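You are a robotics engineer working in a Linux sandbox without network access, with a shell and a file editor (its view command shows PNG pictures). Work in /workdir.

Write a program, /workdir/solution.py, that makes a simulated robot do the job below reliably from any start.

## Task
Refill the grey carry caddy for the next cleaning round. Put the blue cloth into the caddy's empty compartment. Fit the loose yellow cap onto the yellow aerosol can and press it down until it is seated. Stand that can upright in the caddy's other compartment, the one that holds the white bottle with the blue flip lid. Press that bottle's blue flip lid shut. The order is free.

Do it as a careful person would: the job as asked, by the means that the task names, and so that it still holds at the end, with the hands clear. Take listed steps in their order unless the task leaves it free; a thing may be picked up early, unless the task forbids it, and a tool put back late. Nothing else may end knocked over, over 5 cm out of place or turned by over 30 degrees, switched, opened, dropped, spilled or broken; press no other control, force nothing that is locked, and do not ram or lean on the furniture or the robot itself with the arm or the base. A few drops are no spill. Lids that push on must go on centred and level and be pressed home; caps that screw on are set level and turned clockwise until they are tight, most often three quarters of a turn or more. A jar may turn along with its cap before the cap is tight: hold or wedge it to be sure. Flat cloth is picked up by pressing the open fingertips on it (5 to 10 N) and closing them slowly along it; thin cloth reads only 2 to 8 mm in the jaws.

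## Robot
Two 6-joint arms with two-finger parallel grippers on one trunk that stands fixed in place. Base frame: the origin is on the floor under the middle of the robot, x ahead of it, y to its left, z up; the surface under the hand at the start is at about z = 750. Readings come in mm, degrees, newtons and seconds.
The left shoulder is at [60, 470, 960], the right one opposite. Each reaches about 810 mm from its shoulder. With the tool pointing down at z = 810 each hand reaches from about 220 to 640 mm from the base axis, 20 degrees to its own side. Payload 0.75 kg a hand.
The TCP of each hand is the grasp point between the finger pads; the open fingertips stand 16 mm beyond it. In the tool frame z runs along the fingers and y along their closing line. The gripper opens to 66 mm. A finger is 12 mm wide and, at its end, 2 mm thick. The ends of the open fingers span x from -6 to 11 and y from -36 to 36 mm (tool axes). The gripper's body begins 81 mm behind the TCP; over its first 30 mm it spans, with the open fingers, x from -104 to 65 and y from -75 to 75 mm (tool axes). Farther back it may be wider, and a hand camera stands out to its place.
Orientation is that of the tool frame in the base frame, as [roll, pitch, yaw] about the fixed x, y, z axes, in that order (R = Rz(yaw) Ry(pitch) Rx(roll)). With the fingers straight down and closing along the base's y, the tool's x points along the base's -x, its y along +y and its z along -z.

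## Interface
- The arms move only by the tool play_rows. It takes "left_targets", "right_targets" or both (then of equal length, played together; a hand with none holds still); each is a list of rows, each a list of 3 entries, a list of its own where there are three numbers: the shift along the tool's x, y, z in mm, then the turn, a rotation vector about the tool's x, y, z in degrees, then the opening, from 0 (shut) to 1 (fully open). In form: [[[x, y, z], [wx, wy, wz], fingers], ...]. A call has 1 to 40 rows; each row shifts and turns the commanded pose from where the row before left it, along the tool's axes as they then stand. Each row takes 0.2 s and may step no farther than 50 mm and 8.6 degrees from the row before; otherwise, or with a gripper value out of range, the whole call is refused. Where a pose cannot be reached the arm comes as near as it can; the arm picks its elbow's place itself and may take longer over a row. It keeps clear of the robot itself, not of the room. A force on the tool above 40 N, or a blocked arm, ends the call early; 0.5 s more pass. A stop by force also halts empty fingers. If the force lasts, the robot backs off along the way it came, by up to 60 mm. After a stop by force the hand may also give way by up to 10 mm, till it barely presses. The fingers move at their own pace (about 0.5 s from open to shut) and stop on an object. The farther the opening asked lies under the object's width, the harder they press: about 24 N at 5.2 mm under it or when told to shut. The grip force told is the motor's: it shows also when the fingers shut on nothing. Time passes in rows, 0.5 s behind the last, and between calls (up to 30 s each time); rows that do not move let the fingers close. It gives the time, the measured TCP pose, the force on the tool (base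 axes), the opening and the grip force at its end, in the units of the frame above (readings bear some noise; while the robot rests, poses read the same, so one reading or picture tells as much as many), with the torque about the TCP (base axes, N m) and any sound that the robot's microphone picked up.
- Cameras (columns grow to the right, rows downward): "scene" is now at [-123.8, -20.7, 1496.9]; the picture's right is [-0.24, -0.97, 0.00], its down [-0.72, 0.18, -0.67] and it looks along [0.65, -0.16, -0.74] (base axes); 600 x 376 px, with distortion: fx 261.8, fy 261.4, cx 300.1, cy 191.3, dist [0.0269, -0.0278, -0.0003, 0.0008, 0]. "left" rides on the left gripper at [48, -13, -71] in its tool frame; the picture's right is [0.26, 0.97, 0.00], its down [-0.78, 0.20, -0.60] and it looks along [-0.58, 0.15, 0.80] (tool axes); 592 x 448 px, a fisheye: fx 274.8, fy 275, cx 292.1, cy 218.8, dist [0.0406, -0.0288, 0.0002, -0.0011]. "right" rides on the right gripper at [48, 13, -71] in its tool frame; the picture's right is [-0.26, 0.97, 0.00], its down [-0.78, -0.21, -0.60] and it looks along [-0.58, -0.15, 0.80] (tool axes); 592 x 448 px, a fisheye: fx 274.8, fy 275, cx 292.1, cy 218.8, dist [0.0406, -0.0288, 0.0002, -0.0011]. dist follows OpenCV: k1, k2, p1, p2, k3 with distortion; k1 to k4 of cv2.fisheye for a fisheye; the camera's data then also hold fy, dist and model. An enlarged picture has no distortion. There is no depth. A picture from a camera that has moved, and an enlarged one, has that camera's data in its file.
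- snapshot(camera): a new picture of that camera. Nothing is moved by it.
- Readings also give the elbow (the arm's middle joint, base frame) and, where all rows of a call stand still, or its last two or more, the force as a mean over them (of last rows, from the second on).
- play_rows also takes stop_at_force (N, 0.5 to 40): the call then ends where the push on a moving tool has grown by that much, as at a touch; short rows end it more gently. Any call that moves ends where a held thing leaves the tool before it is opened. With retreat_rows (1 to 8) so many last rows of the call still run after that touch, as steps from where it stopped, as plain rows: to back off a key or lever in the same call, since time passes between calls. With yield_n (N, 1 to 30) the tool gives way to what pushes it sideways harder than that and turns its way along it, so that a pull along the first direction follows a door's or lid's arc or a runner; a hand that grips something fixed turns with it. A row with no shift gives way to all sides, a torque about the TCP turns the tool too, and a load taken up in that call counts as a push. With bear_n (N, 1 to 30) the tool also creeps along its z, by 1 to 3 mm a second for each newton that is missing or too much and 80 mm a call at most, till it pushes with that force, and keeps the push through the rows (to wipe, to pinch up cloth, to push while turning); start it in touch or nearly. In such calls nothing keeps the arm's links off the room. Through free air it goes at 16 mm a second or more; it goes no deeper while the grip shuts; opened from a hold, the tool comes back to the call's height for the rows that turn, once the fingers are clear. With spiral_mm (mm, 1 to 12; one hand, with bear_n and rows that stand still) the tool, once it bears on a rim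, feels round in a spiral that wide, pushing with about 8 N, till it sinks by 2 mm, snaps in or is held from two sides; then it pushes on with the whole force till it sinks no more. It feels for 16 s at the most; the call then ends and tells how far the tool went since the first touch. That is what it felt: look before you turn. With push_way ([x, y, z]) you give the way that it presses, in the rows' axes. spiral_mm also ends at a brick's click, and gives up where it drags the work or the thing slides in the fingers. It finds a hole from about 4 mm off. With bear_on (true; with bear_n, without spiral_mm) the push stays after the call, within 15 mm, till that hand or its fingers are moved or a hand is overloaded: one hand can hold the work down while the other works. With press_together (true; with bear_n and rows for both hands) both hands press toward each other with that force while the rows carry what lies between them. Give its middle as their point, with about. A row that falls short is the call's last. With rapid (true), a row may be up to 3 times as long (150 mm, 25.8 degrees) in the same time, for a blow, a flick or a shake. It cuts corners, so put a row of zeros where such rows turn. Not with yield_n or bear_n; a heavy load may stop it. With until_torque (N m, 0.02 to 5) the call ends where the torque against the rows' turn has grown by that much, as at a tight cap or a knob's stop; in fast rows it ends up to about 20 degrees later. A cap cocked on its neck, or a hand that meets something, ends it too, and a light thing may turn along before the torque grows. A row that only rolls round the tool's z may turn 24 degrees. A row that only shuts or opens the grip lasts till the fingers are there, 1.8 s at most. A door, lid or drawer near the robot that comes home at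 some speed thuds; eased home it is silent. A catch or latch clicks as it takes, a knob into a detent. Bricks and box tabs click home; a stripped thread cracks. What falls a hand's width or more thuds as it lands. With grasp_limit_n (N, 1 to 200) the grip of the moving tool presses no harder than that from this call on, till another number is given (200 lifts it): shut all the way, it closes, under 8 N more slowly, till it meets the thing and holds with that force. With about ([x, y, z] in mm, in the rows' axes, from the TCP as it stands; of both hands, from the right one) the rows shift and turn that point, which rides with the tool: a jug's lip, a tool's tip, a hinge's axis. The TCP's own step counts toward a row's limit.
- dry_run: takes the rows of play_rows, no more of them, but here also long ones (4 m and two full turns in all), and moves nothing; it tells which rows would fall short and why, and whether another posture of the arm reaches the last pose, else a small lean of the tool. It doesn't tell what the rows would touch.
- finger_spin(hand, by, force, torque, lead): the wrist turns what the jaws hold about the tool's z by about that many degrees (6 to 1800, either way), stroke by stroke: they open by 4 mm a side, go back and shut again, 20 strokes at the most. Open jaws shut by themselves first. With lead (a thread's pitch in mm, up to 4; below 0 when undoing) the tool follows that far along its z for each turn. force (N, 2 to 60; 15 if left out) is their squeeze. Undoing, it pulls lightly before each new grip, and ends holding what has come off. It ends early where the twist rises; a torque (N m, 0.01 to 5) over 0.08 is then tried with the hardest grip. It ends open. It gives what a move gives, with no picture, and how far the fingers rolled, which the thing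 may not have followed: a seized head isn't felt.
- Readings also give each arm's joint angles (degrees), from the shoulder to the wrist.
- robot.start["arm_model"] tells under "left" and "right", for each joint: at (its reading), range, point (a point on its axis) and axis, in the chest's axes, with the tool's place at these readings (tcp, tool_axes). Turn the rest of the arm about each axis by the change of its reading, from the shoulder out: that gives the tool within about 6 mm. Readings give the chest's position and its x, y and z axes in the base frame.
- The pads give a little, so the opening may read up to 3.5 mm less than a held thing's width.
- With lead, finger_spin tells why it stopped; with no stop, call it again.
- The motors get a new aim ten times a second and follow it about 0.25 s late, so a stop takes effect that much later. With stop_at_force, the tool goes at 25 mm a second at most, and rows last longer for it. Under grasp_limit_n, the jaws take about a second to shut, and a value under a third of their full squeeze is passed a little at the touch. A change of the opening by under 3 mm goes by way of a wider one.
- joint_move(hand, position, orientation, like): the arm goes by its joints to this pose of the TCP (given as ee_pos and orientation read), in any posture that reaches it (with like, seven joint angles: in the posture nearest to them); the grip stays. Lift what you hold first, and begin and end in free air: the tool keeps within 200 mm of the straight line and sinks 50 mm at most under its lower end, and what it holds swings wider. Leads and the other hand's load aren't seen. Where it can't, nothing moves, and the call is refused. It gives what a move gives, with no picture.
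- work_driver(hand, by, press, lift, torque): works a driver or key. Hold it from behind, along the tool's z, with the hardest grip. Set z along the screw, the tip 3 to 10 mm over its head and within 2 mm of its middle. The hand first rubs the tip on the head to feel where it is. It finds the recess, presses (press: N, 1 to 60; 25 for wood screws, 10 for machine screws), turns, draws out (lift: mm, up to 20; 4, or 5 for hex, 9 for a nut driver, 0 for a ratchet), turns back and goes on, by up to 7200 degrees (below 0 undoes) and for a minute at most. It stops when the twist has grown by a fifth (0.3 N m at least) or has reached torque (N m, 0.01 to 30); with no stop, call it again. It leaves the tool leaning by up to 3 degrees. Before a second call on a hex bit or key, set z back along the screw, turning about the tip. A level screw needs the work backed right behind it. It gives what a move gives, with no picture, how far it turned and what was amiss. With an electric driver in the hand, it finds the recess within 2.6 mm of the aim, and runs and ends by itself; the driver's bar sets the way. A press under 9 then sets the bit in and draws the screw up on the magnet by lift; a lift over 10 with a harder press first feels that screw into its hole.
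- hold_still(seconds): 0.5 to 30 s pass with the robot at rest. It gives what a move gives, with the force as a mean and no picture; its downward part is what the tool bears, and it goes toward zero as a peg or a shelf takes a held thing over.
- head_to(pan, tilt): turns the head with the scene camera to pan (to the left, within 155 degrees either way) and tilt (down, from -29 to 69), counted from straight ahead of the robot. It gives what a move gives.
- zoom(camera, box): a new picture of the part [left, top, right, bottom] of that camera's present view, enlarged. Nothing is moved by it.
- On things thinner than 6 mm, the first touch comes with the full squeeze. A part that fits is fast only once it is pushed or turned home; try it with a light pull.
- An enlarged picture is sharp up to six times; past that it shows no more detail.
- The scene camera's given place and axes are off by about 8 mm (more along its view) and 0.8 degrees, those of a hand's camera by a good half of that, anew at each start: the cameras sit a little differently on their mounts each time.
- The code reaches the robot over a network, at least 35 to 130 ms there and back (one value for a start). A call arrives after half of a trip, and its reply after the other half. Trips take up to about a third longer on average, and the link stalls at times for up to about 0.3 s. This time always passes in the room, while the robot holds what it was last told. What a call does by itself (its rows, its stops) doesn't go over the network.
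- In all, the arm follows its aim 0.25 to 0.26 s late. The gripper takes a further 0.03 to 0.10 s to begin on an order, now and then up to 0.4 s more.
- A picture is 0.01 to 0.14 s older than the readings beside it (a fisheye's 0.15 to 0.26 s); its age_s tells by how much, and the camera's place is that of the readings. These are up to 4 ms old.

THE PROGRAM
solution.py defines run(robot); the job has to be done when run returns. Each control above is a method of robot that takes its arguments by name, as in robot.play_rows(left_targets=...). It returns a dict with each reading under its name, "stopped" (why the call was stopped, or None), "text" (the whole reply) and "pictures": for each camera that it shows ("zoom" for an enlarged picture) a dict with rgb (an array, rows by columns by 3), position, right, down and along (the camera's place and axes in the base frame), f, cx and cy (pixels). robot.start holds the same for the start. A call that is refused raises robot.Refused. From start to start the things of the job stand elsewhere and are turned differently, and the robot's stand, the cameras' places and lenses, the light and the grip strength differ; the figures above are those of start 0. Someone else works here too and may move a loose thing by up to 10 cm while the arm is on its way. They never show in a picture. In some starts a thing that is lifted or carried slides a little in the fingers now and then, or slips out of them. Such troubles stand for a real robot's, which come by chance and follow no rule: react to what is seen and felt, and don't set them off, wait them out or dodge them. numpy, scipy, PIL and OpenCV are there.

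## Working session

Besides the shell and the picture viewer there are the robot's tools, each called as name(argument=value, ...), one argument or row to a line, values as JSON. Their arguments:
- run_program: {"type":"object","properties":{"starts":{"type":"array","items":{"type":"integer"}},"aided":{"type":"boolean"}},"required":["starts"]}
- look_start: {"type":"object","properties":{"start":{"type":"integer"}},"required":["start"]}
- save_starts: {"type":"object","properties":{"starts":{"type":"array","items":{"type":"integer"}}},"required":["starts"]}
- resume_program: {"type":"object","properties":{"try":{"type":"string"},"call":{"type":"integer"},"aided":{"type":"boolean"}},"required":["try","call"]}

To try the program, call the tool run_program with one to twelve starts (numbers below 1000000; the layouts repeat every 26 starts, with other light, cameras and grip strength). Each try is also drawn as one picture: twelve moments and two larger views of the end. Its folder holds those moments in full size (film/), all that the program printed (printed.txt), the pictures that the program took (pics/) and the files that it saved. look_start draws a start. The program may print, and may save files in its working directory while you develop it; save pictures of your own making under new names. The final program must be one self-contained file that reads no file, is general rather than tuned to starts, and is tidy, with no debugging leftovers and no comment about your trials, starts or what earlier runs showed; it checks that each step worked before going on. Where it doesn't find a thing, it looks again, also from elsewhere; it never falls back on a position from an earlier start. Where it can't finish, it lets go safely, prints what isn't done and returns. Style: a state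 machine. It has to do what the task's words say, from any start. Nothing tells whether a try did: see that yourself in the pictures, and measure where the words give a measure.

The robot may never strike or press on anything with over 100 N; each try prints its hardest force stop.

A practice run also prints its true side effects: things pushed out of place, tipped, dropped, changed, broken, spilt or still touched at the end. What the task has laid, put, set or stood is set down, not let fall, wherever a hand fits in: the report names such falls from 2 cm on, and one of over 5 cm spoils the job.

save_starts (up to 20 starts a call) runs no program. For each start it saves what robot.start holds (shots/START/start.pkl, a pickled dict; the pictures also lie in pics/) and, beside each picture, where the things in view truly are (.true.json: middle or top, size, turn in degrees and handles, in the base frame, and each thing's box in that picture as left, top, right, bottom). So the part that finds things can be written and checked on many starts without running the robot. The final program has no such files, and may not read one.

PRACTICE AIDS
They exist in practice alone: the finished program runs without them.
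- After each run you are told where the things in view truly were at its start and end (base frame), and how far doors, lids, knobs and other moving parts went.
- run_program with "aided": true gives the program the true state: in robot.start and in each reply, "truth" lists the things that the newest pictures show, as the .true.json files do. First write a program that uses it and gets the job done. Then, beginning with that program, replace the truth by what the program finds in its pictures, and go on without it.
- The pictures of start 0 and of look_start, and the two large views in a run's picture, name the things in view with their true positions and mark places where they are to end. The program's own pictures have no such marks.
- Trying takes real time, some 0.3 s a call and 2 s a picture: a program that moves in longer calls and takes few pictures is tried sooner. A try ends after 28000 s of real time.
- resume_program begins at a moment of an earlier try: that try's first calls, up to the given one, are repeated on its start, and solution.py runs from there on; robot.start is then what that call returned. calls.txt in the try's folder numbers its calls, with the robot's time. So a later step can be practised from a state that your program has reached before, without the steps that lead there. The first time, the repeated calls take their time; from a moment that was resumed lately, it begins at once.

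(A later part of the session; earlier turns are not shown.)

```bash
cd /workdir && cat src/e_robot.py src/f_plan.py
```

```text
# ---------------------------------------------------------------- the robot

class Setback(Exception):
    """A step did not work out."""


class Link:
    """The robot, with its newest readings and the sounds that it has heard."""

    def __init__(self, robot):
        self.robot, self.state, self.sounds = robot, robot.start, []

    def call(self, name, **arguments):
        try:
            reply = getattr(self.robot, name)(**arguments)
        except self.robot.Refused as refusal:
            raise Setback(f"{name} was refused: {refusal}") from refusal
        if "left_ee_pos" in reply:
            self.state = reply
        self.sounds += [line for line in reply["text"].splitlines() if line.startswith("heard")]
        return reply

    def heard_latch(self):
        return any("snap" in line or "click" in line for line in self.sounds)


class Camera:
    """Takes whole and enlarged pictures; subclasses tell where the camera truly is, and how surely (`spread`)."""

    def __init__(self, link, name):
        picture = link.state["pictures"][name]
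        self.link, self.name, self.lens, self.cast = link, name, Lens(picture), colour_cast(picture)

    def whole(self):
        picture = self.link.call("snapshot", camera=self.name)["pictures"][self.name]
        self.cast = colour_cast(picture)
        return self.view(picture)

    def close(self, points):
        """An enlarged picture that holds these points, as far as they are in sight."""
        uv, size = self.lens.project(self.pose().local(points)), self.lens.size
        low, high = np.clip(uv.min(axis=0), 0, size), np.clip(uv.max(axis=0), 0, size)
        if np.all(high - low > 0.6 * size):
            return self.whole()
        half = np.minimum(np.maximum(high - low, size / 6), size) / 2
        middle = np.clip((low + high) / 2, half, size - half)
        box = [int(v) for v in np.concatenate([middle - half, middle + half])]
        return self.view(self.link.call("zoom", camera=self.name, box=box)["pictures"]["zoom"])


class SceneCamera(Camera):
    """The head's camera; `screen` holds the points of a thing that may stand in front of what is looked for."""

    spread = LEVEL

    def __init__(self, link):
        super().__init__(link, "scene")
        self.read, self.correction = camera_pose(link.state["pictures"]["scene"]), Pose(vec(0, 0, 0))
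        self.screen = None

    def pose(self):
        return self.correction @ self.read

    def view(self, picture):
        self.read = camera_pose(picture)
        blind = [] if self.screen is None else [shadow(self.pose().local(self.screen))]
        return View(picture, self.cast, self.pose(), blind)

    def on_table(self, shape, pose):
        return shape.resting(shape.middle(pose), pose.axis)

    def level_by(self, thing):
        """Corrects the camera's pose by a large thing that truly stands on the table; gives its corrected pose."""
        eye = self.pose()
        fix = turned_about(eye.p, turn_onto(thing.axis, UP))
        fix = fix.shifted(eye.axis * (TABLE_Z - fix.place(thing.p)[2]) / eye.axis[2])
        self.correction = fix @ self.correction
        return fix @ thing


class HandCamera(Camera):
    """A hand's camera; `load` holds the points (tool frame) of a held thing that hides what lies behind it."""

    spread = LEANING

    def __init__(self, link, arm):
        super().__init__(link, arm.side)
        self.arm, self.tool, self.load, self.trust = arm, arm.read, None, 0.0
        self.told_mount = self.mount = arm.read.inverse() @ camera_pose(link.state["pictures"][arm.side])

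    def pose(self):
        return self.arm.pose @ self.mount

    def view(self, picture):
        self.tool = self.arm.believed(camera_pose(picture) @ self.told_mount.inverse())
        blind = finger_shadows(self.mount, self.arm.gap)
        if self.load is not None:
            blind.append(shadow(self.mount.local(self.load)))
        return View(picture, self.cast, self.tool @ self.mount, blind)

    def on_table(self, shape, pose):
        pose = self.arm.level_by(pose)
        return shape.resting(shape.middle(pose), pose.axis)

    def calibrate(self):
        """Finds where the camera sits on the hand from the look of the open fingers, unless that is well known."""
        if self.trust > 0.75:
            return
        model, origin = fingers_model(self.arm.gap), Pose(vec(0, 0, 0))
        tips = [TIP + vec(x, y, z) for x in (-20, 18) for y in (-48, 48) for z in (-8, 0)]
        views = [self.whole(), self.close(self.arm.pose.place(tips))]
        for view in views:
            view.pose, view.blind = self.told_mount, []
        shifts = np.concatenate([level_grid(14, 1) + UP * z for z in range(-16, 17, 2)])
        guess = origin.shifted(shifts[np.argmax(outline_scores(views[0], model, origin, shifts, 1.0))])
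        fit = refine(views, model, guess, (6, 6, 6, 0.4, 0.4, 0.4), (3, 2, 1, 1, 0.6), origin)
        if fit.support > max(self.trust, 0.4):
            self.mount, self.trust = fit.pose.inverse() @ self.told_mount, fit.support


class Arm:
    """One arm. Its `pose` is the read one, turned by the lean that its camera has shown the readings to miss.

    Each joint trails its command by a `sag` and by a `slack`, which friction keeps within a band."""

    BAND = vec(0.25, 1.6, 0.75, 0.2, 0.3, 0.3)

    def __init__(self, link, side):
        self.link, self.side = link, side
        model = link.robot.start["arm_model"][side]
        shoulder, elbow, wrist = (vec(*model["point"][joint]) for joint in (1, 3, 5))
        self.shoulder = shoulder + link.state["chest position"]
        self.upper, self.fore, self.hand = norm(elbow - shoulder), norm(wrist - elbow), norm(model["tcp"] - wrist)
        self.lean, self.opening = np.eye(3), 1.0
        self.command, self.sag, self.slack = self.read, np.zeros(6), np.zeros(6)
        self.camera = HandCamera(link, self)

    @property
    def read(self):
        state = self.link.state
        return Pose(state[self.side + "_ee_pos"],
                    Rotation.from_euler("xyz", state[self.side + "_orientation"], degrees=True).as_matrix())

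    @property
    def pose(self):
        return self.believed(self.read)

    @property
    def tip(self):
        return self.pose.place(TIP)

    @property
    def gap(self):
        return float(self.link.state[self.side + "_finger_gap"])

    @property
    def force(self):
        return vec(*self.link.state[self.side + "_contact_force"])

    def believed(self, read):
        return Pose(read.p, self.lean @ read.R)

    def unleaned(self, pose):
        return Pose(pose.p, self.lean.T @ pose.R)

    def level_by(self, thing):
        """Corrects the lean by a thing that was just seen and truly rests level; gives its corrected pose."""
        fix = turned_about(self.camera.tool.p, turn_onto(thing.axis, rest_axes(thing.axis)[:, 2]))
        self.lean = fix.R @ self.lean
        return fix @ thing

    def joints(self, pose):
        """Pan, upper arm's dip, elbow's fold, forearm's roll, wrist's bend and hand's roll at this pose."""
        reach = pose.p - pose.axis * self.hand - self.shoulder
        cosine = (reach @ reach - self.upper ** 2 - self.fore ** 2) / (2 * self.upper * self.fore)
        fold = np.arccos(np.clip(cosine, -1, 1))
        dip = -np.arctan2(reach[2], norm(reach[:2])) - np.arctan2(self.fore * np.sin(fold), self.upper + self.fore * np.cos(fold))
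        pan, dip, fold = azimuth_of(reach), np.degrees(dip), np.degrees(fold)
        m = (turn(UP * pan) @ turn(LEFT * (dip + fold))).T @ pose.R @ turn(LEFT * -90)
        wrist = np.arctan2([m[1, 0], np.hypot(m[0, 1], m[0, 2]), m[0, 1]], [-m[2, 0], m[0, 0], m[0, 2]])
        return np.concatenate([[pan, dip, fold], np.degrees(wrist)])

    def links(self, joints):
        """The elbow's and the wrist's places and the tool's pose at these joint angles."""
        pan, dip, fold, roll, bend, spin = joints
        upper = turn(UP * pan) @ turn(LEFT * dip)
        fore = upper @ turn(LEFT * fold)
        axes = fore @ turn(AHEAD * roll) @ turn(LEFT * bend) @ turn(AHEAD * spin) @ turn(LEFT * 90)
        elbow = self.shoulder + upper[:, 0] * self.upper
        wrist = elbow + fore[:, 0] * self.fore
        return elbow, wrist, Pose(wrist + axes[:, 2] * self.hand, axes)

    def play(self, rows, **options):
        reply = self.link.call("play_rows", **{self.side + "_targets": rows}, **options)
        if reply["stopped"] or "bear_n" in options:
            self.rebase()
        return reply

    def rebase(self):
        self.command, self.sag, self.slack = self.read, np.zeros(6), np.zeros(6)

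    def drive(self, commands, rest=1, **options):
        """Plays the commanded poses, one a row where the limits of a row allow it."""
        rows = []
        for command in commands:
            for pose in between(self.command, command, 48.0, 8.3):
                step = self.command.inverse() @ pose
                rows.append([step.p.tolist(), turn_vector(step.R).tolist(), self.opening])
                self.command = pose
        rows += [[[0, 0, 0], [0, 0, 0], self.opening]] * rest
        for first in range(0, len(rows), 40):
            reply = self.play(rows[first:first + 40], **options)
            if reply["stopped"]:
                break
        return reply

    def lead(self, targets, step, start=None):
        """Leads the hand along straight lines through the targets, with the command ahead by the joints' lag."""
        pose, commands = self.read if start is None else self.unleaned(start), []
        angles = self.joints(pose)
        for target in targets:
            path = between(pose, self.unleaned(target), step, min(6.5, step / 3.5))
            for pose in path:
                change = wrap(self.joints(pose) - angles)
                angles = angles + change
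                self.slack = np.where(np.abs(change) * len(path) > 0.04, np.sign(change) * self.BAND / 2, self.slack)
                commands.append(self.links(angles + self.sag + self.slack)[2])
        return self.drive(commands)

    def move(self, *targets, step=30.0):
        """Moves through free air."""
        reply = self.lead(targets, step)
        if reply["stopped"]:
            raise Setback(f"the {self.side} arm was stopped: {reply['stopped']}")
        if norm(targets[-1].p - self.pose.p) > 25:
            self.rebase()
            raise Setback(f"the {self.side} arm fell short of its aim")
        self.sag = wrap(self.joints(self.command) - self.joints(self.read)) - self.slack

    def swing(self, target):
        """Travels far, turning each joint evenly, and never lower than where it begins or ends."""
        start, end = self.joints(self.read), self.joints(self.unleaned(target))
        shares = np.linspace(0, 1, 2 + int(np.abs(end - start).max() / 25))[1:-1]
        via = [self.believed(self.links(start + (end - start) * share)[2]) for share in shares]
        lowest = min(self.pose.p[2], target.p[2])
        self.move(*[pose.shifted(UP * max(lowest - pose.p[2], 0)) for pose in via], target)

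    def settle(self, target, tolerance=1.0, step=12.0, tries=4):
        """Moves until the readings are at the target."""
        for _ in range(tries):
            if norm(target.p - self.pose.p) < tolerance and norm(turn_vector(target.R @ self.pose.R.T)) < 0.6 * tolerance:
                return
            self.move(target, step=step)

    def set_fingers(self, opening, steps=1, **options):
        values = np.linspace(self.opening, opening, steps + 1)[1:]
        self.opening = float(opening)
        return self.play([[[0, 0, 0], [0, 0, 0], float(v)] for v in values], **options)


def between(start, end, step, turn_step):
    """Evenly spaced poses that lead from start to end."""
    shift, rotation = end.p - start.p, turn_vector(end.R @ start.R.T)
    count = int(np.ceil(max(norm(shift) / step, norm(rotation) / turn_step, 1.0)))
    return [Pose(start.p + shift * share, turn(rotation * share) @ start.R) for share in np.arange(1, count + 1) / count]


def hand_at(place, axes, point=TIP):
    """The tool pose with these axes that has this point of the tool frame at the place."""
    return Pose(place - axes @ point, axes)


def carrying(held, place, azimuth):
    """The tool pose, facing this way, that stands the held thing upright at the place."""
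    axes = tool_axes(azimuth)
    return hand_at(place, turn_onto(axes @ held.axis, UP) @ axes, held.p)


def hovering(shape, held, axes, place):
    """The tool pose with these axes at which the held thing's lower end is over the place and just down to it."""
    pose = hand_at(place, axes, held.place(UP * shape.radius))
    return pose.shifted(UP * (place[2] - shape.extent(pose @ held)[:, 2].min()))


# ---------------------------------------------------------------- choosing how to hold the hand

HAND_BOXES = [((-27, 22), (-75, 75), (-113, -81)), ((22, 66), (-26, 0), (-100, -60)),
              ((-104, -27), (-22, 22), (-158, -104)), ((-30, 36), (-28, 28), (-235, -113))]
STAND_EDGE, STAND_TOP, COLUMN_RADIUS = 175.0, 835.0, 70.0


def hand_points(arm, gap):
    """Points on the hand's body, cameras and fingers, in the tool frame."""
    points = []
    for box in HAND_BOXES:
        ticks = [np.linspace(low, high, 2 + (high - low) // 20) for low, high in box]
        points.append(np.stack(np.meshgrid(*ticks), axis=-1).reshape(-1, 3) * (1, 1 if arm.side == "left" else -1, 1))
    for side in (-1, 1):
        front, rear, outer, front_run, rear_run = finger_edges(gap, side)
        runs = np.arange(0, 91, 10)[:, None]
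        points += [outer + runs * front_run, rear + runs * rear_run, rear + runs * front_run * (-1, 1, 1)]
    return np.concatenate(points)


def caddy_obstacle(caddy):
    def distance(points):
        x, y, z = np.moveaxis(caddy.local(points), -1, 0)
        corner = CADDY_CORNER - RIM_BAND / 2 - WALL_SLOPE * (RIM_HEIGHT - np.clip(z, 0, RIM_HEIGHT))
        a, b = np.abs(x) - CADDY_HALF_WIDTH + CADDY_CORNER, np.abs(y) - CADDY_HALF_LENGTH + CADDY_CORNER
        ring = np.hypot(np.maximum(a, 0), np.maximum(b, 0)) + np.minimum(np.maximum(a, b), 0) - corner
        walls = np.hypot(ring, np.maximum(z - RIM_HEIGHT, 0)) - RIM_BAND / 2
        over = np.maximum(z - divider_height(y), 0) * np.where(np.abs(y) > HANDLE_HALF_LENGTH, 0.65, 1.0)
        divider = np.linalg.norm([x, over, np.maximum(np.abs(y) - CADDY_HALF_LENGTH, 0)], axis=0) - DIVIDER_HALF
        return np.minimum(walls, divider)
    return distance


def back_row_obstacle(caddy):
    """The part of the table behind the caddy, where other things stand."""
    return lambda points: np.maximum(caddy.p[0] + CADDY_HALF_WIDTH + 40 - points[:, 0], points[:, 2] - TABLE_Z - 280)


def table_obstacle(points):
    return points[:, 2] - TABLE_Z


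def robot_obstacle(arm):
    """The robot's own stand and the column of this arm."""
    def distance(points):
        stand = np.hypot(np.maximum(points[:, 0] - STAND_EDGE, 0), np.maximum(points[:, 2] - STAND_TOP, 0))
        return np.minimum(stand, cylinder_distance(points - arm.shoulder * (1, 1, 0), COLUMN_RADIUS, arm.shoulder[2] + 60))
    return distance


def comfort(arm, pose):
    """By how many degrees the pose keeps the arm from its limits and from a straight elbow or wrist."""
    read = arm.unleaned(pose)
    _, dip, fold, roll, bend, spin = arm.joints(read)
    out = norm((read.p - read.axis * arm.hand - arm.shoulder)[:2])
    return min(-12 - dip, 0.75 * (fold - 34), 150 - fold, 120 - abs(roll), bend - 12, 120 - bend, 165 - abs(spin), (out - 110) / 3)


def merit(arm, route, body, obstacles):
    """How much room (mm) the body has along the route and how easy that is for the arm; below 0 it won't do."""
    poses = route[:1] + [pose for a, b in zip(route, route[1:]) for pose in between(a, b, 25.0, 12.0)]
    ease = min(comfort(arm, pose) for pose in poses)
    if ease < 0:
        return ease - 100
    points = np.concatenate([pose.place(body) for pose in poses])
    room = min(float(obstacle(points).min()) for obstacle in obstacles + [robot_obstacle(arm)])
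    return room - 3 if room < 3 else min(room, 30) + 0.25 * min(room, 60) + min(ease, 15)


def choose(options, rate, cost):
    """The option whose merit, less its cost, is greatest."""
    rated = [(rate(*option), option) for option in options]
    usable = [(value - cost(*option), option) for value, option in rated if value >= 0]
    if not usable:
        raise Setback("there is no room for the hand")
    return max(usable)[1]
```

```bash
cd /workdir && cat src/g_job.py src/z_dev.py
```

```text
# ---------------------------------------------------------------- handling things

PARK = {"left": Pose((280, 500, 1130), tool_axes(0)), "right": Pose((250, -500, 1150), tool_axes(0))}
LOOKOUTS = {"left": [((270, 330, 1130), -35), ((340, 420, 1130), 20), ((390, 180, 1110), -90)],
            "right": [((270, -400, 1130), 10), ((340, -230, 1130), 50)]}
CLEAR_Z = {"left": 1005.0, "right": 1030.0}
GRIPS = {CAP: (31.0, TIP - UP * 7), CAN: (148.0, TIP - UP * 11), CAPPED_CAN: (148.0, TIP - UP * 11)}
HOVER, STRIDE = 115.0, 2.5


def raised(arm, pose):
    """The pose, lifted until the fingertips clear everything on the table."""
    return pose.shifted(UP * max(CLEAR_Z[arm.side] - pose.place(TIP)[2], 0.0))


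def backed(pose, distance):
    return pose.shifted(-pose.axis * distance)


def radial(arm, place):
    return azimuth_of(place - arm.shoulder)


def grasp_pose(shape, thing, axes):
    height, point = GRIPS[shape]
    return hand_at(thing.place(UP * height), axes, point)


def approach(arm, pose):
    """The way to this pose from a high one that shows its place aslant, the last stretch along the fingers."""
    hover = backed(pose, HOVER)
    return [raised(arm, hover.shifted(pose.R[:, 0] * 80 * pose.axis[2] ** 2)), hover, pose]


class Hand(Arm):
    """An arm that handles things: `shape` is what it holds and `held` the pose of that (tool frame), `way_down` leads
    to where it can be set down if things go wrong, and `way_out` is the pose by which it leaves a tight place."""

    def __init__(self, link, side):
        super().__init__(link, side)
        self.shape = self.held = self.way_down = self.way_out = self.sighted = None

    def rise(self):
        way_out, self.way_out = self.way_out, None
        if way_out is not None:
            self.move(way_out, step=12.0)
        if self.tip[2] < CLEAR_Z[self.side] - 10:
            self.move(raised(self, self.pose), step=20.0)

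    def park(self):
        self.rise()
        self.lean = np.eye(3)
        if self.opening < 1:
            self.set_fingers(1.0)
        if norm(self.pose.p - PARK[self.side].p) > 25:
            self.swing(PARK[self.side])

    def sink(self, aim, depth):
        """Leads the hand down past `aim` in short strides; after each, gives the push and whether the hand is held up."""
        base, heights = self.force[2], [self.pose.p[2]]
        for travel in np.arange(STRIDE, depth + 1, STRIDE):
            if self.lead([aim.shifted(-UP * travel)], 5.0, aim.shifted(UP * (STRIDE - travel)))["stopped"]:
                raise Setback(f"the {self.side} arm was stopped on its way down")
            heights.append(self.pose.p[2])
            lag = heights[-1] - aim.p[2] + travel
            yield self.force[2] - base, len(heights) > 4 and heights[-5] - heights[-1] < STRIDE and lag > 2 * STRIDE

    def press(self, aim, depth, force):
        """Presses down past `aim`; tells whether a latch was heard or the hand came to a stand with that force."""
        return any(self.link.heard_latch() or (stalled and push > force) or push > force + 10
                   for push, stalled in self.sink(aim, depth))

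    def close_in(self, shape, thing, aim, stand_off):
        """Nears the pose `aim(thing)` in stages, each steered by the hand's camera; gives the thing's pose."""
        self.swing(approach(self, aim(thing))[0])
        self.camera.calibrate()
        for distance, radius, leeway, spread in ((HOVER, 130, 35, LEANING), (stand_off, 40, 16, NEAR), (0, 20, 9, TIGHT)):
            seen = find(self.camera, shape, thing, radius, spread)
            if seen is None:
                raise Setback(f"the {shape.name} is not where it was seen")
            seen = self.level_by(seen)
            shift = norm((aim(seen).p - aim(thing).p)[:2])
            if distance == HOVER:
                sighted, self.sighted = self.sighted, seen
                if sighted is not None and norm((seen.p - sighted.p)[:2]) < 20:
                    leeway *= 2
            if shift > leeway:
                raise Setback(f"the {shape.name} is now {shift:.0f} mm from where it was seen")
            thing, self.way_out = seen, backed(aim(seen), HOVER)
            self.settle(backed(aim(thing), distance), 3.0 if distance == HOVER else 1.5, 15.0 if distance else 9.0)
        return thing

    def take(self, shape, thing, axes, lift):
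        """Grips a thing that rests on the table and lifts it; gives the pose that it had there."""
        def aim(pose):
            return grasp_pose(shape, pose, axes)

        thing = self.close_in(shape, thing, aim, 42 if shape is CAP else 66)
        fit = measure(self.camera, shape, thing, TIGHT)
        if fit.support < 0.35 or norm(aim(fit.pose).p - aim(thing).p) > 7:
            raise Setback(f"the {shape.name} is not between the fingers")
        self.settle(aim(fit.pose), 2.5)
        self.set_fingers(0.8, 2)
        self.set_fingers(0.0)
        if not self.grips():
            self.set_fingers(1.0)
            raise Setback(f"the fingers missed the {shape.name}")
        self.shape, self.held, self.way_out = shape, self.pose.inverse() @ fit.pose, None
        self.way_down = [self.pose.shifted(UP * lift), self.pose]
        self.move(self.way_down[0], step=16.0)
        return fit.pose

    def grips(self):
        return abs(self.gap - 2 * CAN_RADIUS) < 4 and self.opening == 0

    def slide(self):
        """How far the held thing has slid down in the fingers."""
        if self.shape is None:
            return 0.0
        height, point = GRIPS[self.shape]
        return max(self.held.local(point)[2] - height, 0.0)

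    def weigh_up(self, leeway=np.inf):
        """Measures anew, with the hand's camera, how the held thing sits in the fingers."""
        shape, guess, self.camera.load = self.shape, self.pose @ self.held, None
        if not self.grips():
            raise Setback(f"the {shape.name} has left the fingers")
        view = self.camera.close(shape.extent(guess, 20))
        slides = np.arange(0, max(shape.high - GRIPS[shape][0] - self.slide(), 1), 8)
        fit = max((polished(view, shape.model, guess.shifted(-guess.axis * slide), HELD) for slide in slides),
                  key=lambda fit: fit.support)
        self.held = self.camera.tool.inverse() @ fit.pose
        if fit.support < (CAP.support if shape is CAP else 0.35) or self.slide() > leeway:
            raise Setback(f"the {shape.name} has shifted in the fingers")
        self.camera.load = shape.extent(self.held, 1.0)

    def let_go(self):
        self.lead([self.pose], 10.0)
        self.set_fingers(0.75)
        self.set_fingers(1.0, 3)
        self.shape = self.held = self.way_down = self.camera.load = None
        self.way_out = backed(self.pose, 70.0)

    def set_down(self, pose, margin):
        """Lowers the held thing until it rests, within `margin` of this pose of the hand, and lets go."""
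        above = pose.shifted(UP * (margin + self.slide()))
        self.move(above, step=8.0)
        if not any(stalled or push > 20 for push, stalled in self.sink(above, above.p[2] - pose.p[2] + margin + 15)):
            raise Setback("nothing was felt under the held thing")
        self.let_go()

    def put_down(self):
        """Frees the hand: what it still holds is set down at the end of its way down."""
        if self.way_down is not None and self.gap > 1:
            if self.shape is not None:
                with suppress(Setback):
                    self.weigh_up()
            high, low = self.way_down
            high = high.shifted(UP * self.slide())
            self.move(self.pose.shifted(UP * max(high.p[2] - self.pose.p[2], 0)), high, step=15.0)
            self.set_down(low, 25)
        self.shape = self.held = self.way_down = self.camera.load = None


# ---- development hooks
import pickle as _pk, traceback as _tb
_LOG = []
np.set_printoptions(suppress=True, linewidth=200, precision=1)
_call = Link.call
_OUT = open('log.txt', 'w')
_print = print
def print(*a):
    _print(*a, file=_OUT); _OUT.flush()
    if str(a[0]).startswith(('Setback', 'Not done')): _print(*a)
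def _logged_call(self, name, **a):
    r = _call(self, name, **a)
    self.n = getattr(self, 'n', 0) + 1
    if 'truth' in r:
        old = self.__dict__.setdefault('known', {})
        for t in (r['truth']['things'] if isinstance(r['truth'], dict) else r['truth']):
            if t['name'] in ('cleaning cloth', 'carry caddy', 'furniture polish can', 'lid', 'cream cleaner') and 'centre' in t and (t['name'] != 'lid' or max(t['size']) > 50):
                c = vec(*t['centre'])
                if norm(c - old.get(t['name'], 0 * c)) > 2: print('         TRUE', t['name'], c, 'tilt', t.get('tilt', 0)); old[t['name']] = c
    if name == 'play_rows':
        h = 'left' if 'left_targets' in a else 'right'
        known = ('time', 'left_', 'right_', 'chest', 'head', 'left j', 'right j')
        extra = [l for l in r['text'].split('\n') if not l.startswith(known + ('stops so far',))]
        print('   #%d %.0fs %s%d' % (self.n, r['time'], h[0], len(a[h + '_targets'])), r[h + '_ee_pos'], np.round(r[h + '_orientation']).astype(int), 'F', np.round(r[h + '_contact_force']).astype(int), 'g', r[h + '_finger_gap'], {k: v for k, v in a.items() if 'targets' not in k} or '', ('!! ' + str(extra)) if extra else '')
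    return r
Link.call = _logged_call
def _keep(views, model, f, pose, tag):
    name = getattr(model, '__qualname__', '?').split('.')[0].replace('_model', '')
    print('      fit%d %s %s' % (len(_LOG), tag, name), f.pose.p, 'tilt', turn_vector(f.pose.R), 'sup %.2f vis %.2f' % (f.support, f.visible), 'moved', f.pose.p - pose.p)
    ims = []
    for v in views:
        if not hasattr(v, '_saved'):
            v._saved = dict(rgb=np.clip(v.rgb, 0, 255).astype(np.uint8), lens=dict(v.lens.__dict__), blind=v.blind)
        eye = f.pose.local(v.pose.p); o = Outline(eye, model(eye)); off, st, seen, px = find_edges(v, f.pose, o, 1.5)
        ims.append(dict(view=v._saved, pose=(v.pose.p, v.pose.R), uv=v.project(f.pose.place(o.points)).astype(np.float32), ok=(np.abs(off) < np.maximum(.7, 1.6 * px)) & (st > .096), seen=seen))
    _LOG.append(dict(name=name, views=ims, start=(pose.p, pose.R), fit=(f.pose.p, f.pose.R), support=f.support, visible=f.visible))
_polished, _ranked, _refine = polished, ranked_fits, refine
def polished(view, model, guess, spread):
    f = _polished(view, model, guess, spread); _keep([view], model, f, guess, 'close'); return f
def ranked_fits(view, model, guesses, spread):
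    fs = _ranked(view, model, guesses, spread)
    if fs: _keep([view], model, fs[0], fs[0].pose, 'wide')
    return fs
def refine(views, model, pose, *a, **k):
    f = _refine(views, model, pose, *a, **k)
    if len(views) > 1: _keep(views, model, f, pose, 'calib')
    return f
_choose = choose
def choose(options, rate, cost):
    o = _choose(options, rate, cost); print('   chose', np.array(o), 'merit %.1f' % rate(*o)); return o
_weigh = Hand.weigh_up
def _weigh2(self, *a):
    global polished
    keep, polished = polished, _polished
    fs = []
    def spy(view, model, guess, spread):
        f = _polished(view, model, guess, spread); fs.append((f, view, model, guess)); return f
    polished = spy
    try: _weigh(self, *a)
    finally:
        polished = keep
        if fs:
            f, view, model, guess = max(fs, key=lambda x: x[0].support); _keep([view], model, f, fs[0][3], 'close')
            print('      weigh slide %.1f' % self.slide(), ' '.join('%.2f' % x[0].support for x in fs))
Hand.weigh_up = _weigh2
def _traced(name):
    f = getattr(Job, name)
    def g(self, *a):
        print('== %s %.0fs' % (name, self.link.state['time']))
        r = f(self, *a)
        if name.startswith('check_'): print('   ->', getattr(r, '__name__', r), {k: getattr(getattr(self, k), 'p', None) for k in ('caddy', 'top', 'can', 'cap')}, self.lid_angle)
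        return r
    g.__name__ = name; setattr(Job, name, g)
for _n in 'survey recover give_up check_lid check_cloth check_can shut_lid pick_cloth stow_cloth pick_cap bring_cap fit_cap press_cap right_can right_cap pick_can stand_can'.split(): _traced(_n)
_see = Job.see_cloth
def _see2(self, camera):
    a, b = _see(self, camera); print('      cloth in', len(a), 'out', len(b), b.min(0) if len(b) else '', b.max(0) if len(b) else ''); return a, b
Job.see_cloth = _see2
_plan = Job.plan_can
def _plan2(self, held):
    r = _plan(self, held); print('      plan_can tilt %.0f' % angle_between(held.axis, -UP), 'merit %.1f' % r[0], r[1:]); return r
Job.plan_can = _plan2
_run = run
def run(robot):
    try:
        _run(robot)
    except Exception:
        print(_tb.format_exc()); _print(_tb.format_exc()[-600:])
    finally:
        _pk.dump(_LOG, open('fits.pkl', 'wb'))
_linit = Link.__init__
def _linit2(self, robot):
    st = robot.start
    if 'arm_model' not in st or len(st.get('pictures', {})) < 3:
        st = dict(robot.hold_still(seconds=0.5)); st['pictures'] = {c: robot.snapshot(camera=c)['pictures'][c] for c in ('scene', 'left', 'right')}
        st['arm_model'] = _pk.load(open('/workdir/shots/0/start.pkl', 'rb'))['arm_model'] if 'arm_model' not in robot.start else robot.start['arm_model']
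        robot.start = st
    _linit(self, robot)
Link.__init__ = _linit2
```

```bash
cd /workdir && cat src/h_job.py
```

```text
# ---------------------------------------------------------------- the job

LID_PATH = [(63, -45, 30), (63, 0, 8), (55, 0, 10), (30, 0, 32), (18, 0, 34), (6, 0, 29), (-1, 0, 22)]
CLOTH_PATH = [(-90, 325), (-55, 300), (-55, 190), (-68, 135), (-68, 70)]
CAN_SPOTS = [(66, 118), (62, 100), (60, 70), (60, 30)]
CAN_LIFT, CAN_SLIDE, CAP_OVER = RIM_HEIGHT + 26, 10.0, CAN_HEIGHT + 17
TURN_LIFT = 18.0
TRIES, SETBACKS = 9, 16


class Job:
    """The job as a state machine: each state is a method that gives the next state, or None at the end."""

    def __init__(self, robot):
        self.link = Link(robot)
        self.scene, self.left, self.right = SceneCamera(self.link), Hand(self.link, "left"), Hand(self.link, "right")
        self.parts = {"the flip lid is not pressed shut": self.check_lid,
                      "the cloth is not in the empty compartment": self.check_cloth,
                      "the can does not stand capped in the caddy": self.check_can}
        self.undone, self.tries = set(self.parts), dict.fromkeys(self.parts, 0)
        self.caddy = self.top = self.lid_angle = self.cloth = None
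        self.can_shape = self.can = self.cap = self.can_spot = None
        self.lid_pressed = self.cap_pressed = False
        self.facing = self.looks = 0

    def run(self):
        state, setbacks = self.survey, 0
        while state is not None:
            try:
                state = state()
            except Setback as setback:
                print(f"Setback in {state.__name__}: {setback}.")
                setbacks += 1
                state = self.recover if setbacks < SETBACKS else self.give_up
        for part in self.undone:
            print(f"Not done: {part}.")

    # -- states that look and decide

    def survey(self):
        """With the hands clear, checks each part of the job and goes on with the first that is still open."""
        for hand in (self.right, self.left):
            hand.park()
        self.caddy = self.find_caddy()
        for part, check in self.parts.items():
            if self.tries[part] > TRIES:
                continue
            self.undone.add(part)
            self.tries[part] += 1
            state = check()
            if state is None:
                self.undone.discard(part)
                self.tries[part] -= 1
            elif self.tries[part] <= TRIES:
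                return state
        return None

    def recover(self):
        for hand in (self.left, self.right):
            hand.put_down()
        return self.survey

    def give_up(self):
        for hand in (self.left, self.right):
            for step in (hand.put_down, hand.park):
                try:
                    step()
                except Setback as setback:
                    print(f"Setback in clearing the {hand.side} hand: {setback}.")

    def viewpoints(self, hand):
        """The cameras to look with: first the head's, then the hand's from several places."""
        yield self.scene
        for place, azimuth in LOOKOUTS[hand.side]:
            hand.swing(Pose(place, tool_axes(azimuth)))
            hand.camera.calibrate()
            yield hand.camera

    def find_caddy(self):
        if self.caddy is not None:
            fit = measure(self.scene, CADDY, self.caddy, (25, 25, 4, 0.5, 0.5, 4))
            if fit.support > 0.65:
                return Pose((*fit.pose.p[:2], TABLE_Z), turn(UP * fit.pose.yaw))
        for pan, tilt in ((0, 52), (-15, 46), (15, 58)):
            self.link.call("head_to", pan=pan, tilt=tilt)
            whole = self.scene.whole()
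            guesses = caddy_candidates(whole, vec(400, -50, TABLE_Z), 200, 6)
            for rough in ranked_fits(whole, caddy_model, guesses, (25, 25, 8, 0.7, 0.7, 4))[:3]:
                fit = measure(self.scene, CADDY, rough.pose, (25, 25, 12, 1, 1, 4))
                if CADDY.shown_by(fit):
                    return self.scene.level_by(fit.pose)
        raise Setback("the caddy was not found")

    def check_lid(self):
        middle = Pose(self.caddy.place((COMPARTMENT_X, -60, COLLAR_TOP)), self.caddy.R)
        for camera in self.viewpoints(self.right):
            found = find_flip_top(camera, middle, 100, camera.spread)
            if found is not None:
                self.top, self.lid_angle = found
                return None if self.lid_pressed and self.lid_angle <= 8 else self.shut_lid
        raise Setback("the bottle's flip top was not found")

    def see_cloth(self, camera):
        """Where the cloth shows within the rim of the near compartment, and where (on the table) outside it."""
        middle = vec(380, -280, TABLE_Z)
        view = camera.close(box_corners(middle + UP * 60, 280, 480, 60))
        points = cloth_points(view, middle, 0.0, 330, 510)
        eye = view.pose.p
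        x, y, _ = self.caddy.local(eye + (points - eye) * (1 - RIM_HEIGHT / (eye[2] - TABLE_Z))).T
        within = (x > -CADDY_HALF_WIDTH) & (x < 25) & (np.abs(y) < CADDY_HALF_LENGTH)
        return points[within], points[~within]

    def check_cloth(self):
        for camera in self.viewpoints(self.right):
            inside, self.cloth = self.see_cloth(camera)
            if len(self.cloth) > 30:
                return self.pick_cloth
            if len(inside) > 150:
                return None
        raise Setback("the cloth was not found")

    def check_can(self):
        if self.can_spot is not None:
            spot = Pose(self.caddy.place((*self.can_spot, CADDY_FLOOR)))
            if find(self.scene, SEATED_CAP, spot, 40, LEVEL) is not None:
                return None
        for camera in self.viewpoints(self.left):
            found = find_can(camera)
            if found is None:
                continue
            self.can_shape, self.can = found
            if self.can.axis[2] < 0.5:
                return self.right_can
            if self.can_shape is CAPPED_CAN:
                return self.pick_can if self.cap_pressed else self.press_cap
            self.scene.screen = CAN.extent(self.can, 1)
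            self.cap = find_cap(camera)
            self.scene.screen = None
            if self.cap is not None:
                return self.right_cap if self.cap.axis[2] < 0.5 else self.pick_cap
        raise Setback("the can and its cap were not found on the table")

    # -- the flip lid

    def shut_lid(self):
        """Sweeps the lid over with the shut fingertips and presses it home.

        The hand leans to the side and rises with the lid's end, so that this cannot jam under it and tip the bottle."""
        hand, top, shape = self.right, self.top, flip_top(self.lid_angle)

        def axes(side, tilt):
            return turn(heading(top.yaw) * side) @ tool_axes(top.yaw, tilt)

        def route(*leans):
            return [hand_at(top.place(place), axes(*leans), TIP + AHEAD * 5) for place in LID_PATH]

        leans = choose([(side, tilt) for side in (45, 50, 55) for tilt in range(-10, 21, 5)],
                       lambda *o: merit(hand, route(*o), hand_points(hand, 0), [caddy_obstacle(self.caddy)]),
                       lambda side, tilt: 0.2 * side + 1.1 * tilt)
        hand.swing(hand_at(top.p + UP * 25, axes(*leans), vec(-20, 0, 110)))
        hand.camera.calibrate()
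        for radius in (50, 16):
            seen = find(hand.camera, shape, top, radius, (25, 25, 12, 3, 3, 8))
            if seen is None:
                raise Setback("the bottle's flip top is not where it was seen")
            top = hand.level_by(seen)
            hand.settle(hand_at(top.p + UP * 10, axes(*leans), vec(-15, 0, 80)), 6.0)
        hand.set_fingers(0.0)
        beside, behind, *sweep = route(*leans)
        hand.move(beside, step=15.0)
        hand.settle(behind, 2.5, 10.0)
        self.link.sounds.clear()
        hand.move(*sweep, step=5.0)
        if hand.pose.p[2] > sweep[-1].p[2] + 9:
            raise Setback("the flip lid did not go down")
        self.lid_pressed = hand.press(sweep[-1], 38, 14)
        return self.survey

    # -- the cloth

    def pick_cloth(self):
        """Presses the open fingertips on the cloth's middle, closes them slowly and lifts it."""
        hand, cloth = self.right, self.cloth
        middle = vec(*cv2.minAreaRect(cloth[:, :2].astype(np.float32))[0], TABLE_Z + 3)
        middle = cloth[np.argmin(np.linalg.norm(cloth - middle, axis=1))]

        def route(azimuth):
            return approach(hand, hand_at(middle + UP * 20, tool_axes(azimuth)))

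        azimuth, = choose([(a,) for a in range(0, 181, 15)],
                          lambda a: merit(hand, route(a), hand_points(hand, 66), [caddy_obstacle(self.caddy)]),
                          lambda a: 0.1 * abs(a - 90))
        high, _, low = route(azimuth)
        hand.swing(high)
        hand.settle(low, 3.0, 25.0)
        seen = self.see_cloth(self.scene)[1]
        if np.sum(cKDTree(cloth).query(seen)[0] > 12) > 0.03 * len(cloth):
            raise Setback("the cloth has moved")
        for _ in range(5):
            height = hand.tip[2]
            hand.set_fingers(1.0, 8, bear_n=7)
            if height - hand.tip[2] < 3:
                break
        hand.set_fingers(0.0, 14, bear_n=7)
        hand.way_down = [hand.pose.shifted(UP * (TABLE_Z + CLOTH_PATH[0][1] - hand.tip[2])), hand.pose.shifted(UP * 10)]
        hand.move(hand.pose.shifted(UP * 40), step=10.0)
        self.check_cloth_held()
        hand.move(hand.way_down[0], step=18.0)
        self.check_cloth_held()
        return self.stow_cloth

    def check_cloth_held(self):
        if self.right.gap < 1.0:
            raise Setback("the cloth is not in the fingers")

    def stow_cloth(self):
        """Lowers the hanging cloth along the divider into the near compartment."""
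        hand = self.right

        def route(azimuth, lean, along):
            axes = tool_axes(self.caddy.yaw + azimuth, -lean)
            return [hand_at(self.caddy.place((x, along, z)), axes) for x, z in CLOTH_PATH]

        def plan():
            return route(*choose([(a, t, y) for a in (150, 165, 180) for t in (8, 14, 20) for y in (-70, -35, 0)],
                                 lambda *o: merit(hand, route(*o), hand_points(hand, 33), [caddy_obstacle(self.caddy)]),
                                 lambda a, t, y: 0.03 * abs(y)))

        self.caddy = self.find_caddy()
        over, *down = plan()
        hand.move(over, step=22.0)
        hand.way_out = down[2]
        hand.move(*down, step=12.0)
        self.check_cloth_held()
        hand.way_down = None
        hand.set_fingers(0.5, 3)
        hand.move(*down[-2:0:-1], step=12.0)
        hand.way_out = None
        return self.survey

    # -- the cap

    def pick_cap(self):
        hand, cap = self.left, self.cap
        obstacles = [CAN.obstacle(self.can), caddy_obstacle(self.caddy)]
        body = np.concatenate([hand_points(hand, 66), np.linspace(hand.camera.mount.p, TIP, 12)])
        lift, ahead = CAN_HEIGHT + 40, radial(hand, cap.p)

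        def rate(azimuth, tilt):
            pose = grasp_pose(CAP, cap, tool_axes(azimuth, tilt))
            return merit(hand, approach(hand, pose) + [pose.shifted(UP * lift)], body, obstacles)

        axes = tool_axes(*choose([(ahead + a, t) for a in range(-150, 151, 10) for t in (8, 16, 24, 32)], rate,
                                 lambda a, t: 0.04 * abs(a - ahead) + 0.7 * t))
        hand.take(CAP, cap, axes, lift)
        hand.weigh_up()
        self.looks = 0
        return self.bring_cap

    def bring_cap(self):
        """Carries the cap to the can's side, from where the hand's camera finds the can."""
        hand, can = self.left, self.can
        self.looks += 1
        if self.looks > 4:
            raise Setback("the cap could not be brought over the can")

        def route(azimuth):
            over = carrying(hand.held, can.p + UP * CAP_OVER, azimuth)
            beside = hand_at(can.p + UP * LABEL_HIGH, over.R, vec(4, -70, 112))
            beside = beside.shifted(UP * max(over.p[2] + 15 - beside.p[2], 0))
            return [hand.pose.shifted(UP * max(over.p[2] - hand.pose.p[2], 0)), beside, over,
                    over.shifted(UP * (CAP_SEAT - CAP_OVER))]

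        ahead = radial(hand, can.p)
        self.facing, = choose([(ahead + a,) for a in range(-90, 91, 10)],
                              lambda a: merit(hand, route(a), hand_points(hand, 56), []), lambda a: 0.08 * abs(a - ahead))
        hand.move(*route(self.facing)[:2], step=22.0)
        hand.weigh_up()
        seen = find(hand.camera, CAN, can, 140, LEANING)
        if seen is None:
            raise Setback("the can is not where it was seen")
        self.can = hand.level_by(seen)
        return self.fit_cap if norm(self.can.p - can.p) < 50 else self.bring_cap

    def fit_cap(self):
        """Centres the held cap over the can by the hand's camera and presses it down till it snaps on."""
        hand = self.left

        def over(z, beyond=0):
            return carrying(hand.held, self.can.p + UP * z + heading(self.facing) * beyond, self.facing)

        for z, beyond, leeway in ((CAP_OVER, 12, 16), (CAP_OVER - 10, 0, 8), (CAP_SEAT + 18, 0, 5)):
            hand.settle(over(z, beyond), 1.5 + beyond / 4)
            hand.weigh_up()
            fit = measure(hand.camera, CAN, self.can, (10, 10, 2.5, 1.0, 1.0, 0.01))
            if not CAN.shown_by(fit) or norm(fit.pose.place(UP * CAP_SEAT) - self.can.place(UP * CAP_SEAT)) > leeway:
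                return self.bring_cap
            self.can = hand.level_by(fit.pose)
        self.link.sounds.clear()
        hand.settle(over(CAP_SEAT + 11), 1.2)
        hand.press(over(CAP_SEAT + 11), 35, 17)
        self.cap_pressed = self.link.heard_latch()
        hand.let_go()
        return self.survey

    def press_cap(self):
        """Presses a cap that lies loose on the can home with the shut fingertips."""
        hand, ahead = self.left, radial(self.left, self.can.p)

        def aim(can, azimuth, tilt):
            return hand_at(can.place(UP * (CAP_SEAT + CAP_HEIGHT + 18)), tool_axes(azimuth, tilt))

        facing_way = choose([(ahead + a, t) for a in range(-60, 61, 20) for t in (8, 16, 24, 32)],
                            lambda a, t: merit(hand, approach(hand, aim(self.can, a, t)), hand_points(hand, 66), []),
                            lambda a, t: 0.05 * abs(a - ahead) + 0.4 * t)
        can = hand.close_in(SEATED_CAP, self.can, lambda pose: aim(pose, *facing_way), 30)
        hand.set_fingers(0.0)
        self.link.sounds.clear()
        self.cap_pressed = hand.press(aim(can, *facing_way), 50, 22)
        return self.survey

    # -- the can

    def can_route(self, held, azimuth, spot):
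        """The tool poses that bring the held can over the caddy's end and down into its far compartment."""
        x, y = spot
        places = (x, CADDY_HALF_LENGTH + 50, CAN_LIFT), (x, y + 10, CAN_LIFT), (x, y, 70), (x, y, CADDY_FLOOR)
        return [carrying(held, self.caddy.place(place), self.caddy.yaw + azimuth) for place in places]

    def plan_can(self, held):
        """The merit, the hand's heading and the spot of the best way to stand the can in the caddy."""
        hand = self.left
        obstacles = [caddy_obstacle(self.caddy)]
        if self.top is not None:
            obstacles.append(BOTTLE.obstacle(self.top))
        body = hand_points(hand, 66)

        def rate(azimuth, spot):
            route = self.can_route(held, azimuth, spot)
            return min(merit(hand, route + [backed(route[-1], 70)], body, obstacles),
                       merit(hand, route, CAPPED_CAN.extent(held), obstacles) + 8)
        return max((rate(azimuth, spot), azimuth, spot) for azimuth in range(-110, -69, 5) for spot in CAN_SPOTS)

    def pick_can(self):
        hand, can = self.left, self.can
        body = hand_points(hand, 66)
        holds = {tilt: grasp_pose(CAPPED_CAN, can, tool_axes(0, tilt)).inverse() @ can for tilt in (35, 42, 49, 56, 63, 70)}
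        plans = {tilt: self.plan_can(held) for tilt, held in holds.items()}

        def rate(azimuth, tilt):
            pose = grasp_pose(CAPPED_CAN, can, tool_axes(azimuth, tilt))
            route = approach(hand, pose) + [pose.shifted(UP * CAN_LIFT), self.can_route(holds[tilt], *plans[tilt][1:])[0]]
            values = merit(hand, route, body, [caddy_obstacle(self.caddy)]), plans[tilt][0]
            return values[0] + 2 * values[1] if min(values) >= 0 else -1

        axes = tool_axes(*choose([(a, t) for a in range(-170, 61, 10) for t in plans], rate,
                                 lambda a, t: 0.04 * abs(a + 70) + 0.3 * t))
        hand.take(CAPPED_CAN, can, axes, CAN_LIFT)
        hand.weigh_up(CAN_SLIDE)
        return self.stand_can

    def stand_can(self):
        """Brings the held can into the far compartment, steered by the head's camera, and stands it there."""
        hand, held = self.left, self.left.held
        self.caddy = self.find_caddy()
        value, azimuth, spot = self.plan_can(held)
        if value < 0:
            raise Setback("there is no room for the hand at the caddy")

        def route():
            return self.can_route(held, azimuth, spot)

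        hand.move(route()[0], step=18.0)
        held = self.sight_can(CAPPED_CAN, held, 40, (20, 20, 12, 4, 0.1, 0.01))
        hand.settle(route()[0], 4.0)
        if norm(self.caddy.p - self.find_caddy().p) > 6:
            raise Setback("the caddy has moved")
        hand.settle(route()[1], 4.0)
        self.can_spot, hand.way_down = spot, route()[1::2]
        held = self.sight_can(SEATED_CAP, held, 20, (20, 20, 2, 0.1, 0.1, 0.01))
        hand.move(route()[2], step=10.0)
        hand.weigh_up()
        hand.set_down(route()[3], 14)
        return self.survey

    def sight_can(self, shape, held, radius, spread):
        """The held can's pose (tool frame) as the head's camera, which also sees the caddy, has it."""
        hand = self.left
        hand.weigh_up(CAN_SLIDE)
        seen = find(self.scene, shape, hand.pose @ held, radius, spread)
        if seen is None:
            raise Setback("the can was not seen in the fingers")
        return hand.pose.inverse() @ seen

    # -- things that have fallen over

    def right_can(self):
        return self.turn_up(self.can_shape, self.can, [])

    def right_cap(self):
        return self.turn_up(CAP, self.cap, [CAN.obstacle(self.can)])

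    def turn_up(self, shape, thing, obstacles):
        """Turns a fallen thing a quarter turn toward upright and sets it down where it was.

        Where the arm cannot do that, it lays the thing crosswise instead, from where it can."""
        hand, body = self.left, hand_points(self.left, 66)
        obstacles = obstacles + [caddy_obstacle(self.caddy), back_row_obstacle(self.caddy)]

        def turning(held, lying, azimuth, tilt, twist):
            place = vec(*lying.place(UP * shape.radius)[:2], shape.extent(lying)[:, 2].min() + TURN_LIFT)
            axes = [tool_axes(azimuth + twist * s, tilt - np.sign(tilt) * 90 * s) for s in np.linspace(0, 1, 10)]
            return [hovering(shape, held, each, place) for each in axes], place - UP * TURN_LIFT

        def rate(azimuth, tilt, twist):
            grip = grasp_pose(shape, thing, tool_axes(azimuth, tilt))
            held = grip.inverse() @ thing
            way, _ = turning(held, thing, azimuth, tilt, twist)
            before, after = thing.axis, (way[-1] @ held).axis
            helps = after[2] > before[2] + 0.9 if tilt else abs(after[1]) > 0.95 > abs(before[1])
            if not helps or shape.obstacle(held)(body).min() < 2:
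                return -1
            route = approach(hand, grip) + way + [backed(way[-1], 70), raised(hand, backed(way[-1], 70))]
            return min(merit(hand, route, body, obstacles + [table_obstacle]),
                       merit(hand, way, shape.extent(held), obstacles) + 8)

        azimuths = azimuth_of(thing.axis) + np.arange(0, 360, 30 if thing.axis[2] < -0.5 else 180)
        choice = choose([(a, t, w) for a in azimuths for t in range(-45, 46, 15) for w in range(-150, 151, 30)], rate,
                        lambda a, t, w: 0.04 * abs(w) + (0 if t else 30))
        lying = hand.take(shape, thing, tool_axes(*choice[:2]), TURN_LIFT)
        way, place = turning(hand.held, lying, *choice)
        hand.move(*way, step=14.0)
        hand.way_down = [hand.pose, hand.pose.shifted(-UP * TURN_LIFT)]
        hand.weigh_up(CAN_SLIDE)
        axis = (hand.pose @ hand.held).axis
        hand.set_down(hovering(shape, hand.held, turn_onto(axis, rest_axes(axis)[:, 2]) @ hand.pose.R, place), TURN_LIFT)
        return self.survey


def run(robot):
    Job(robot).run()
```

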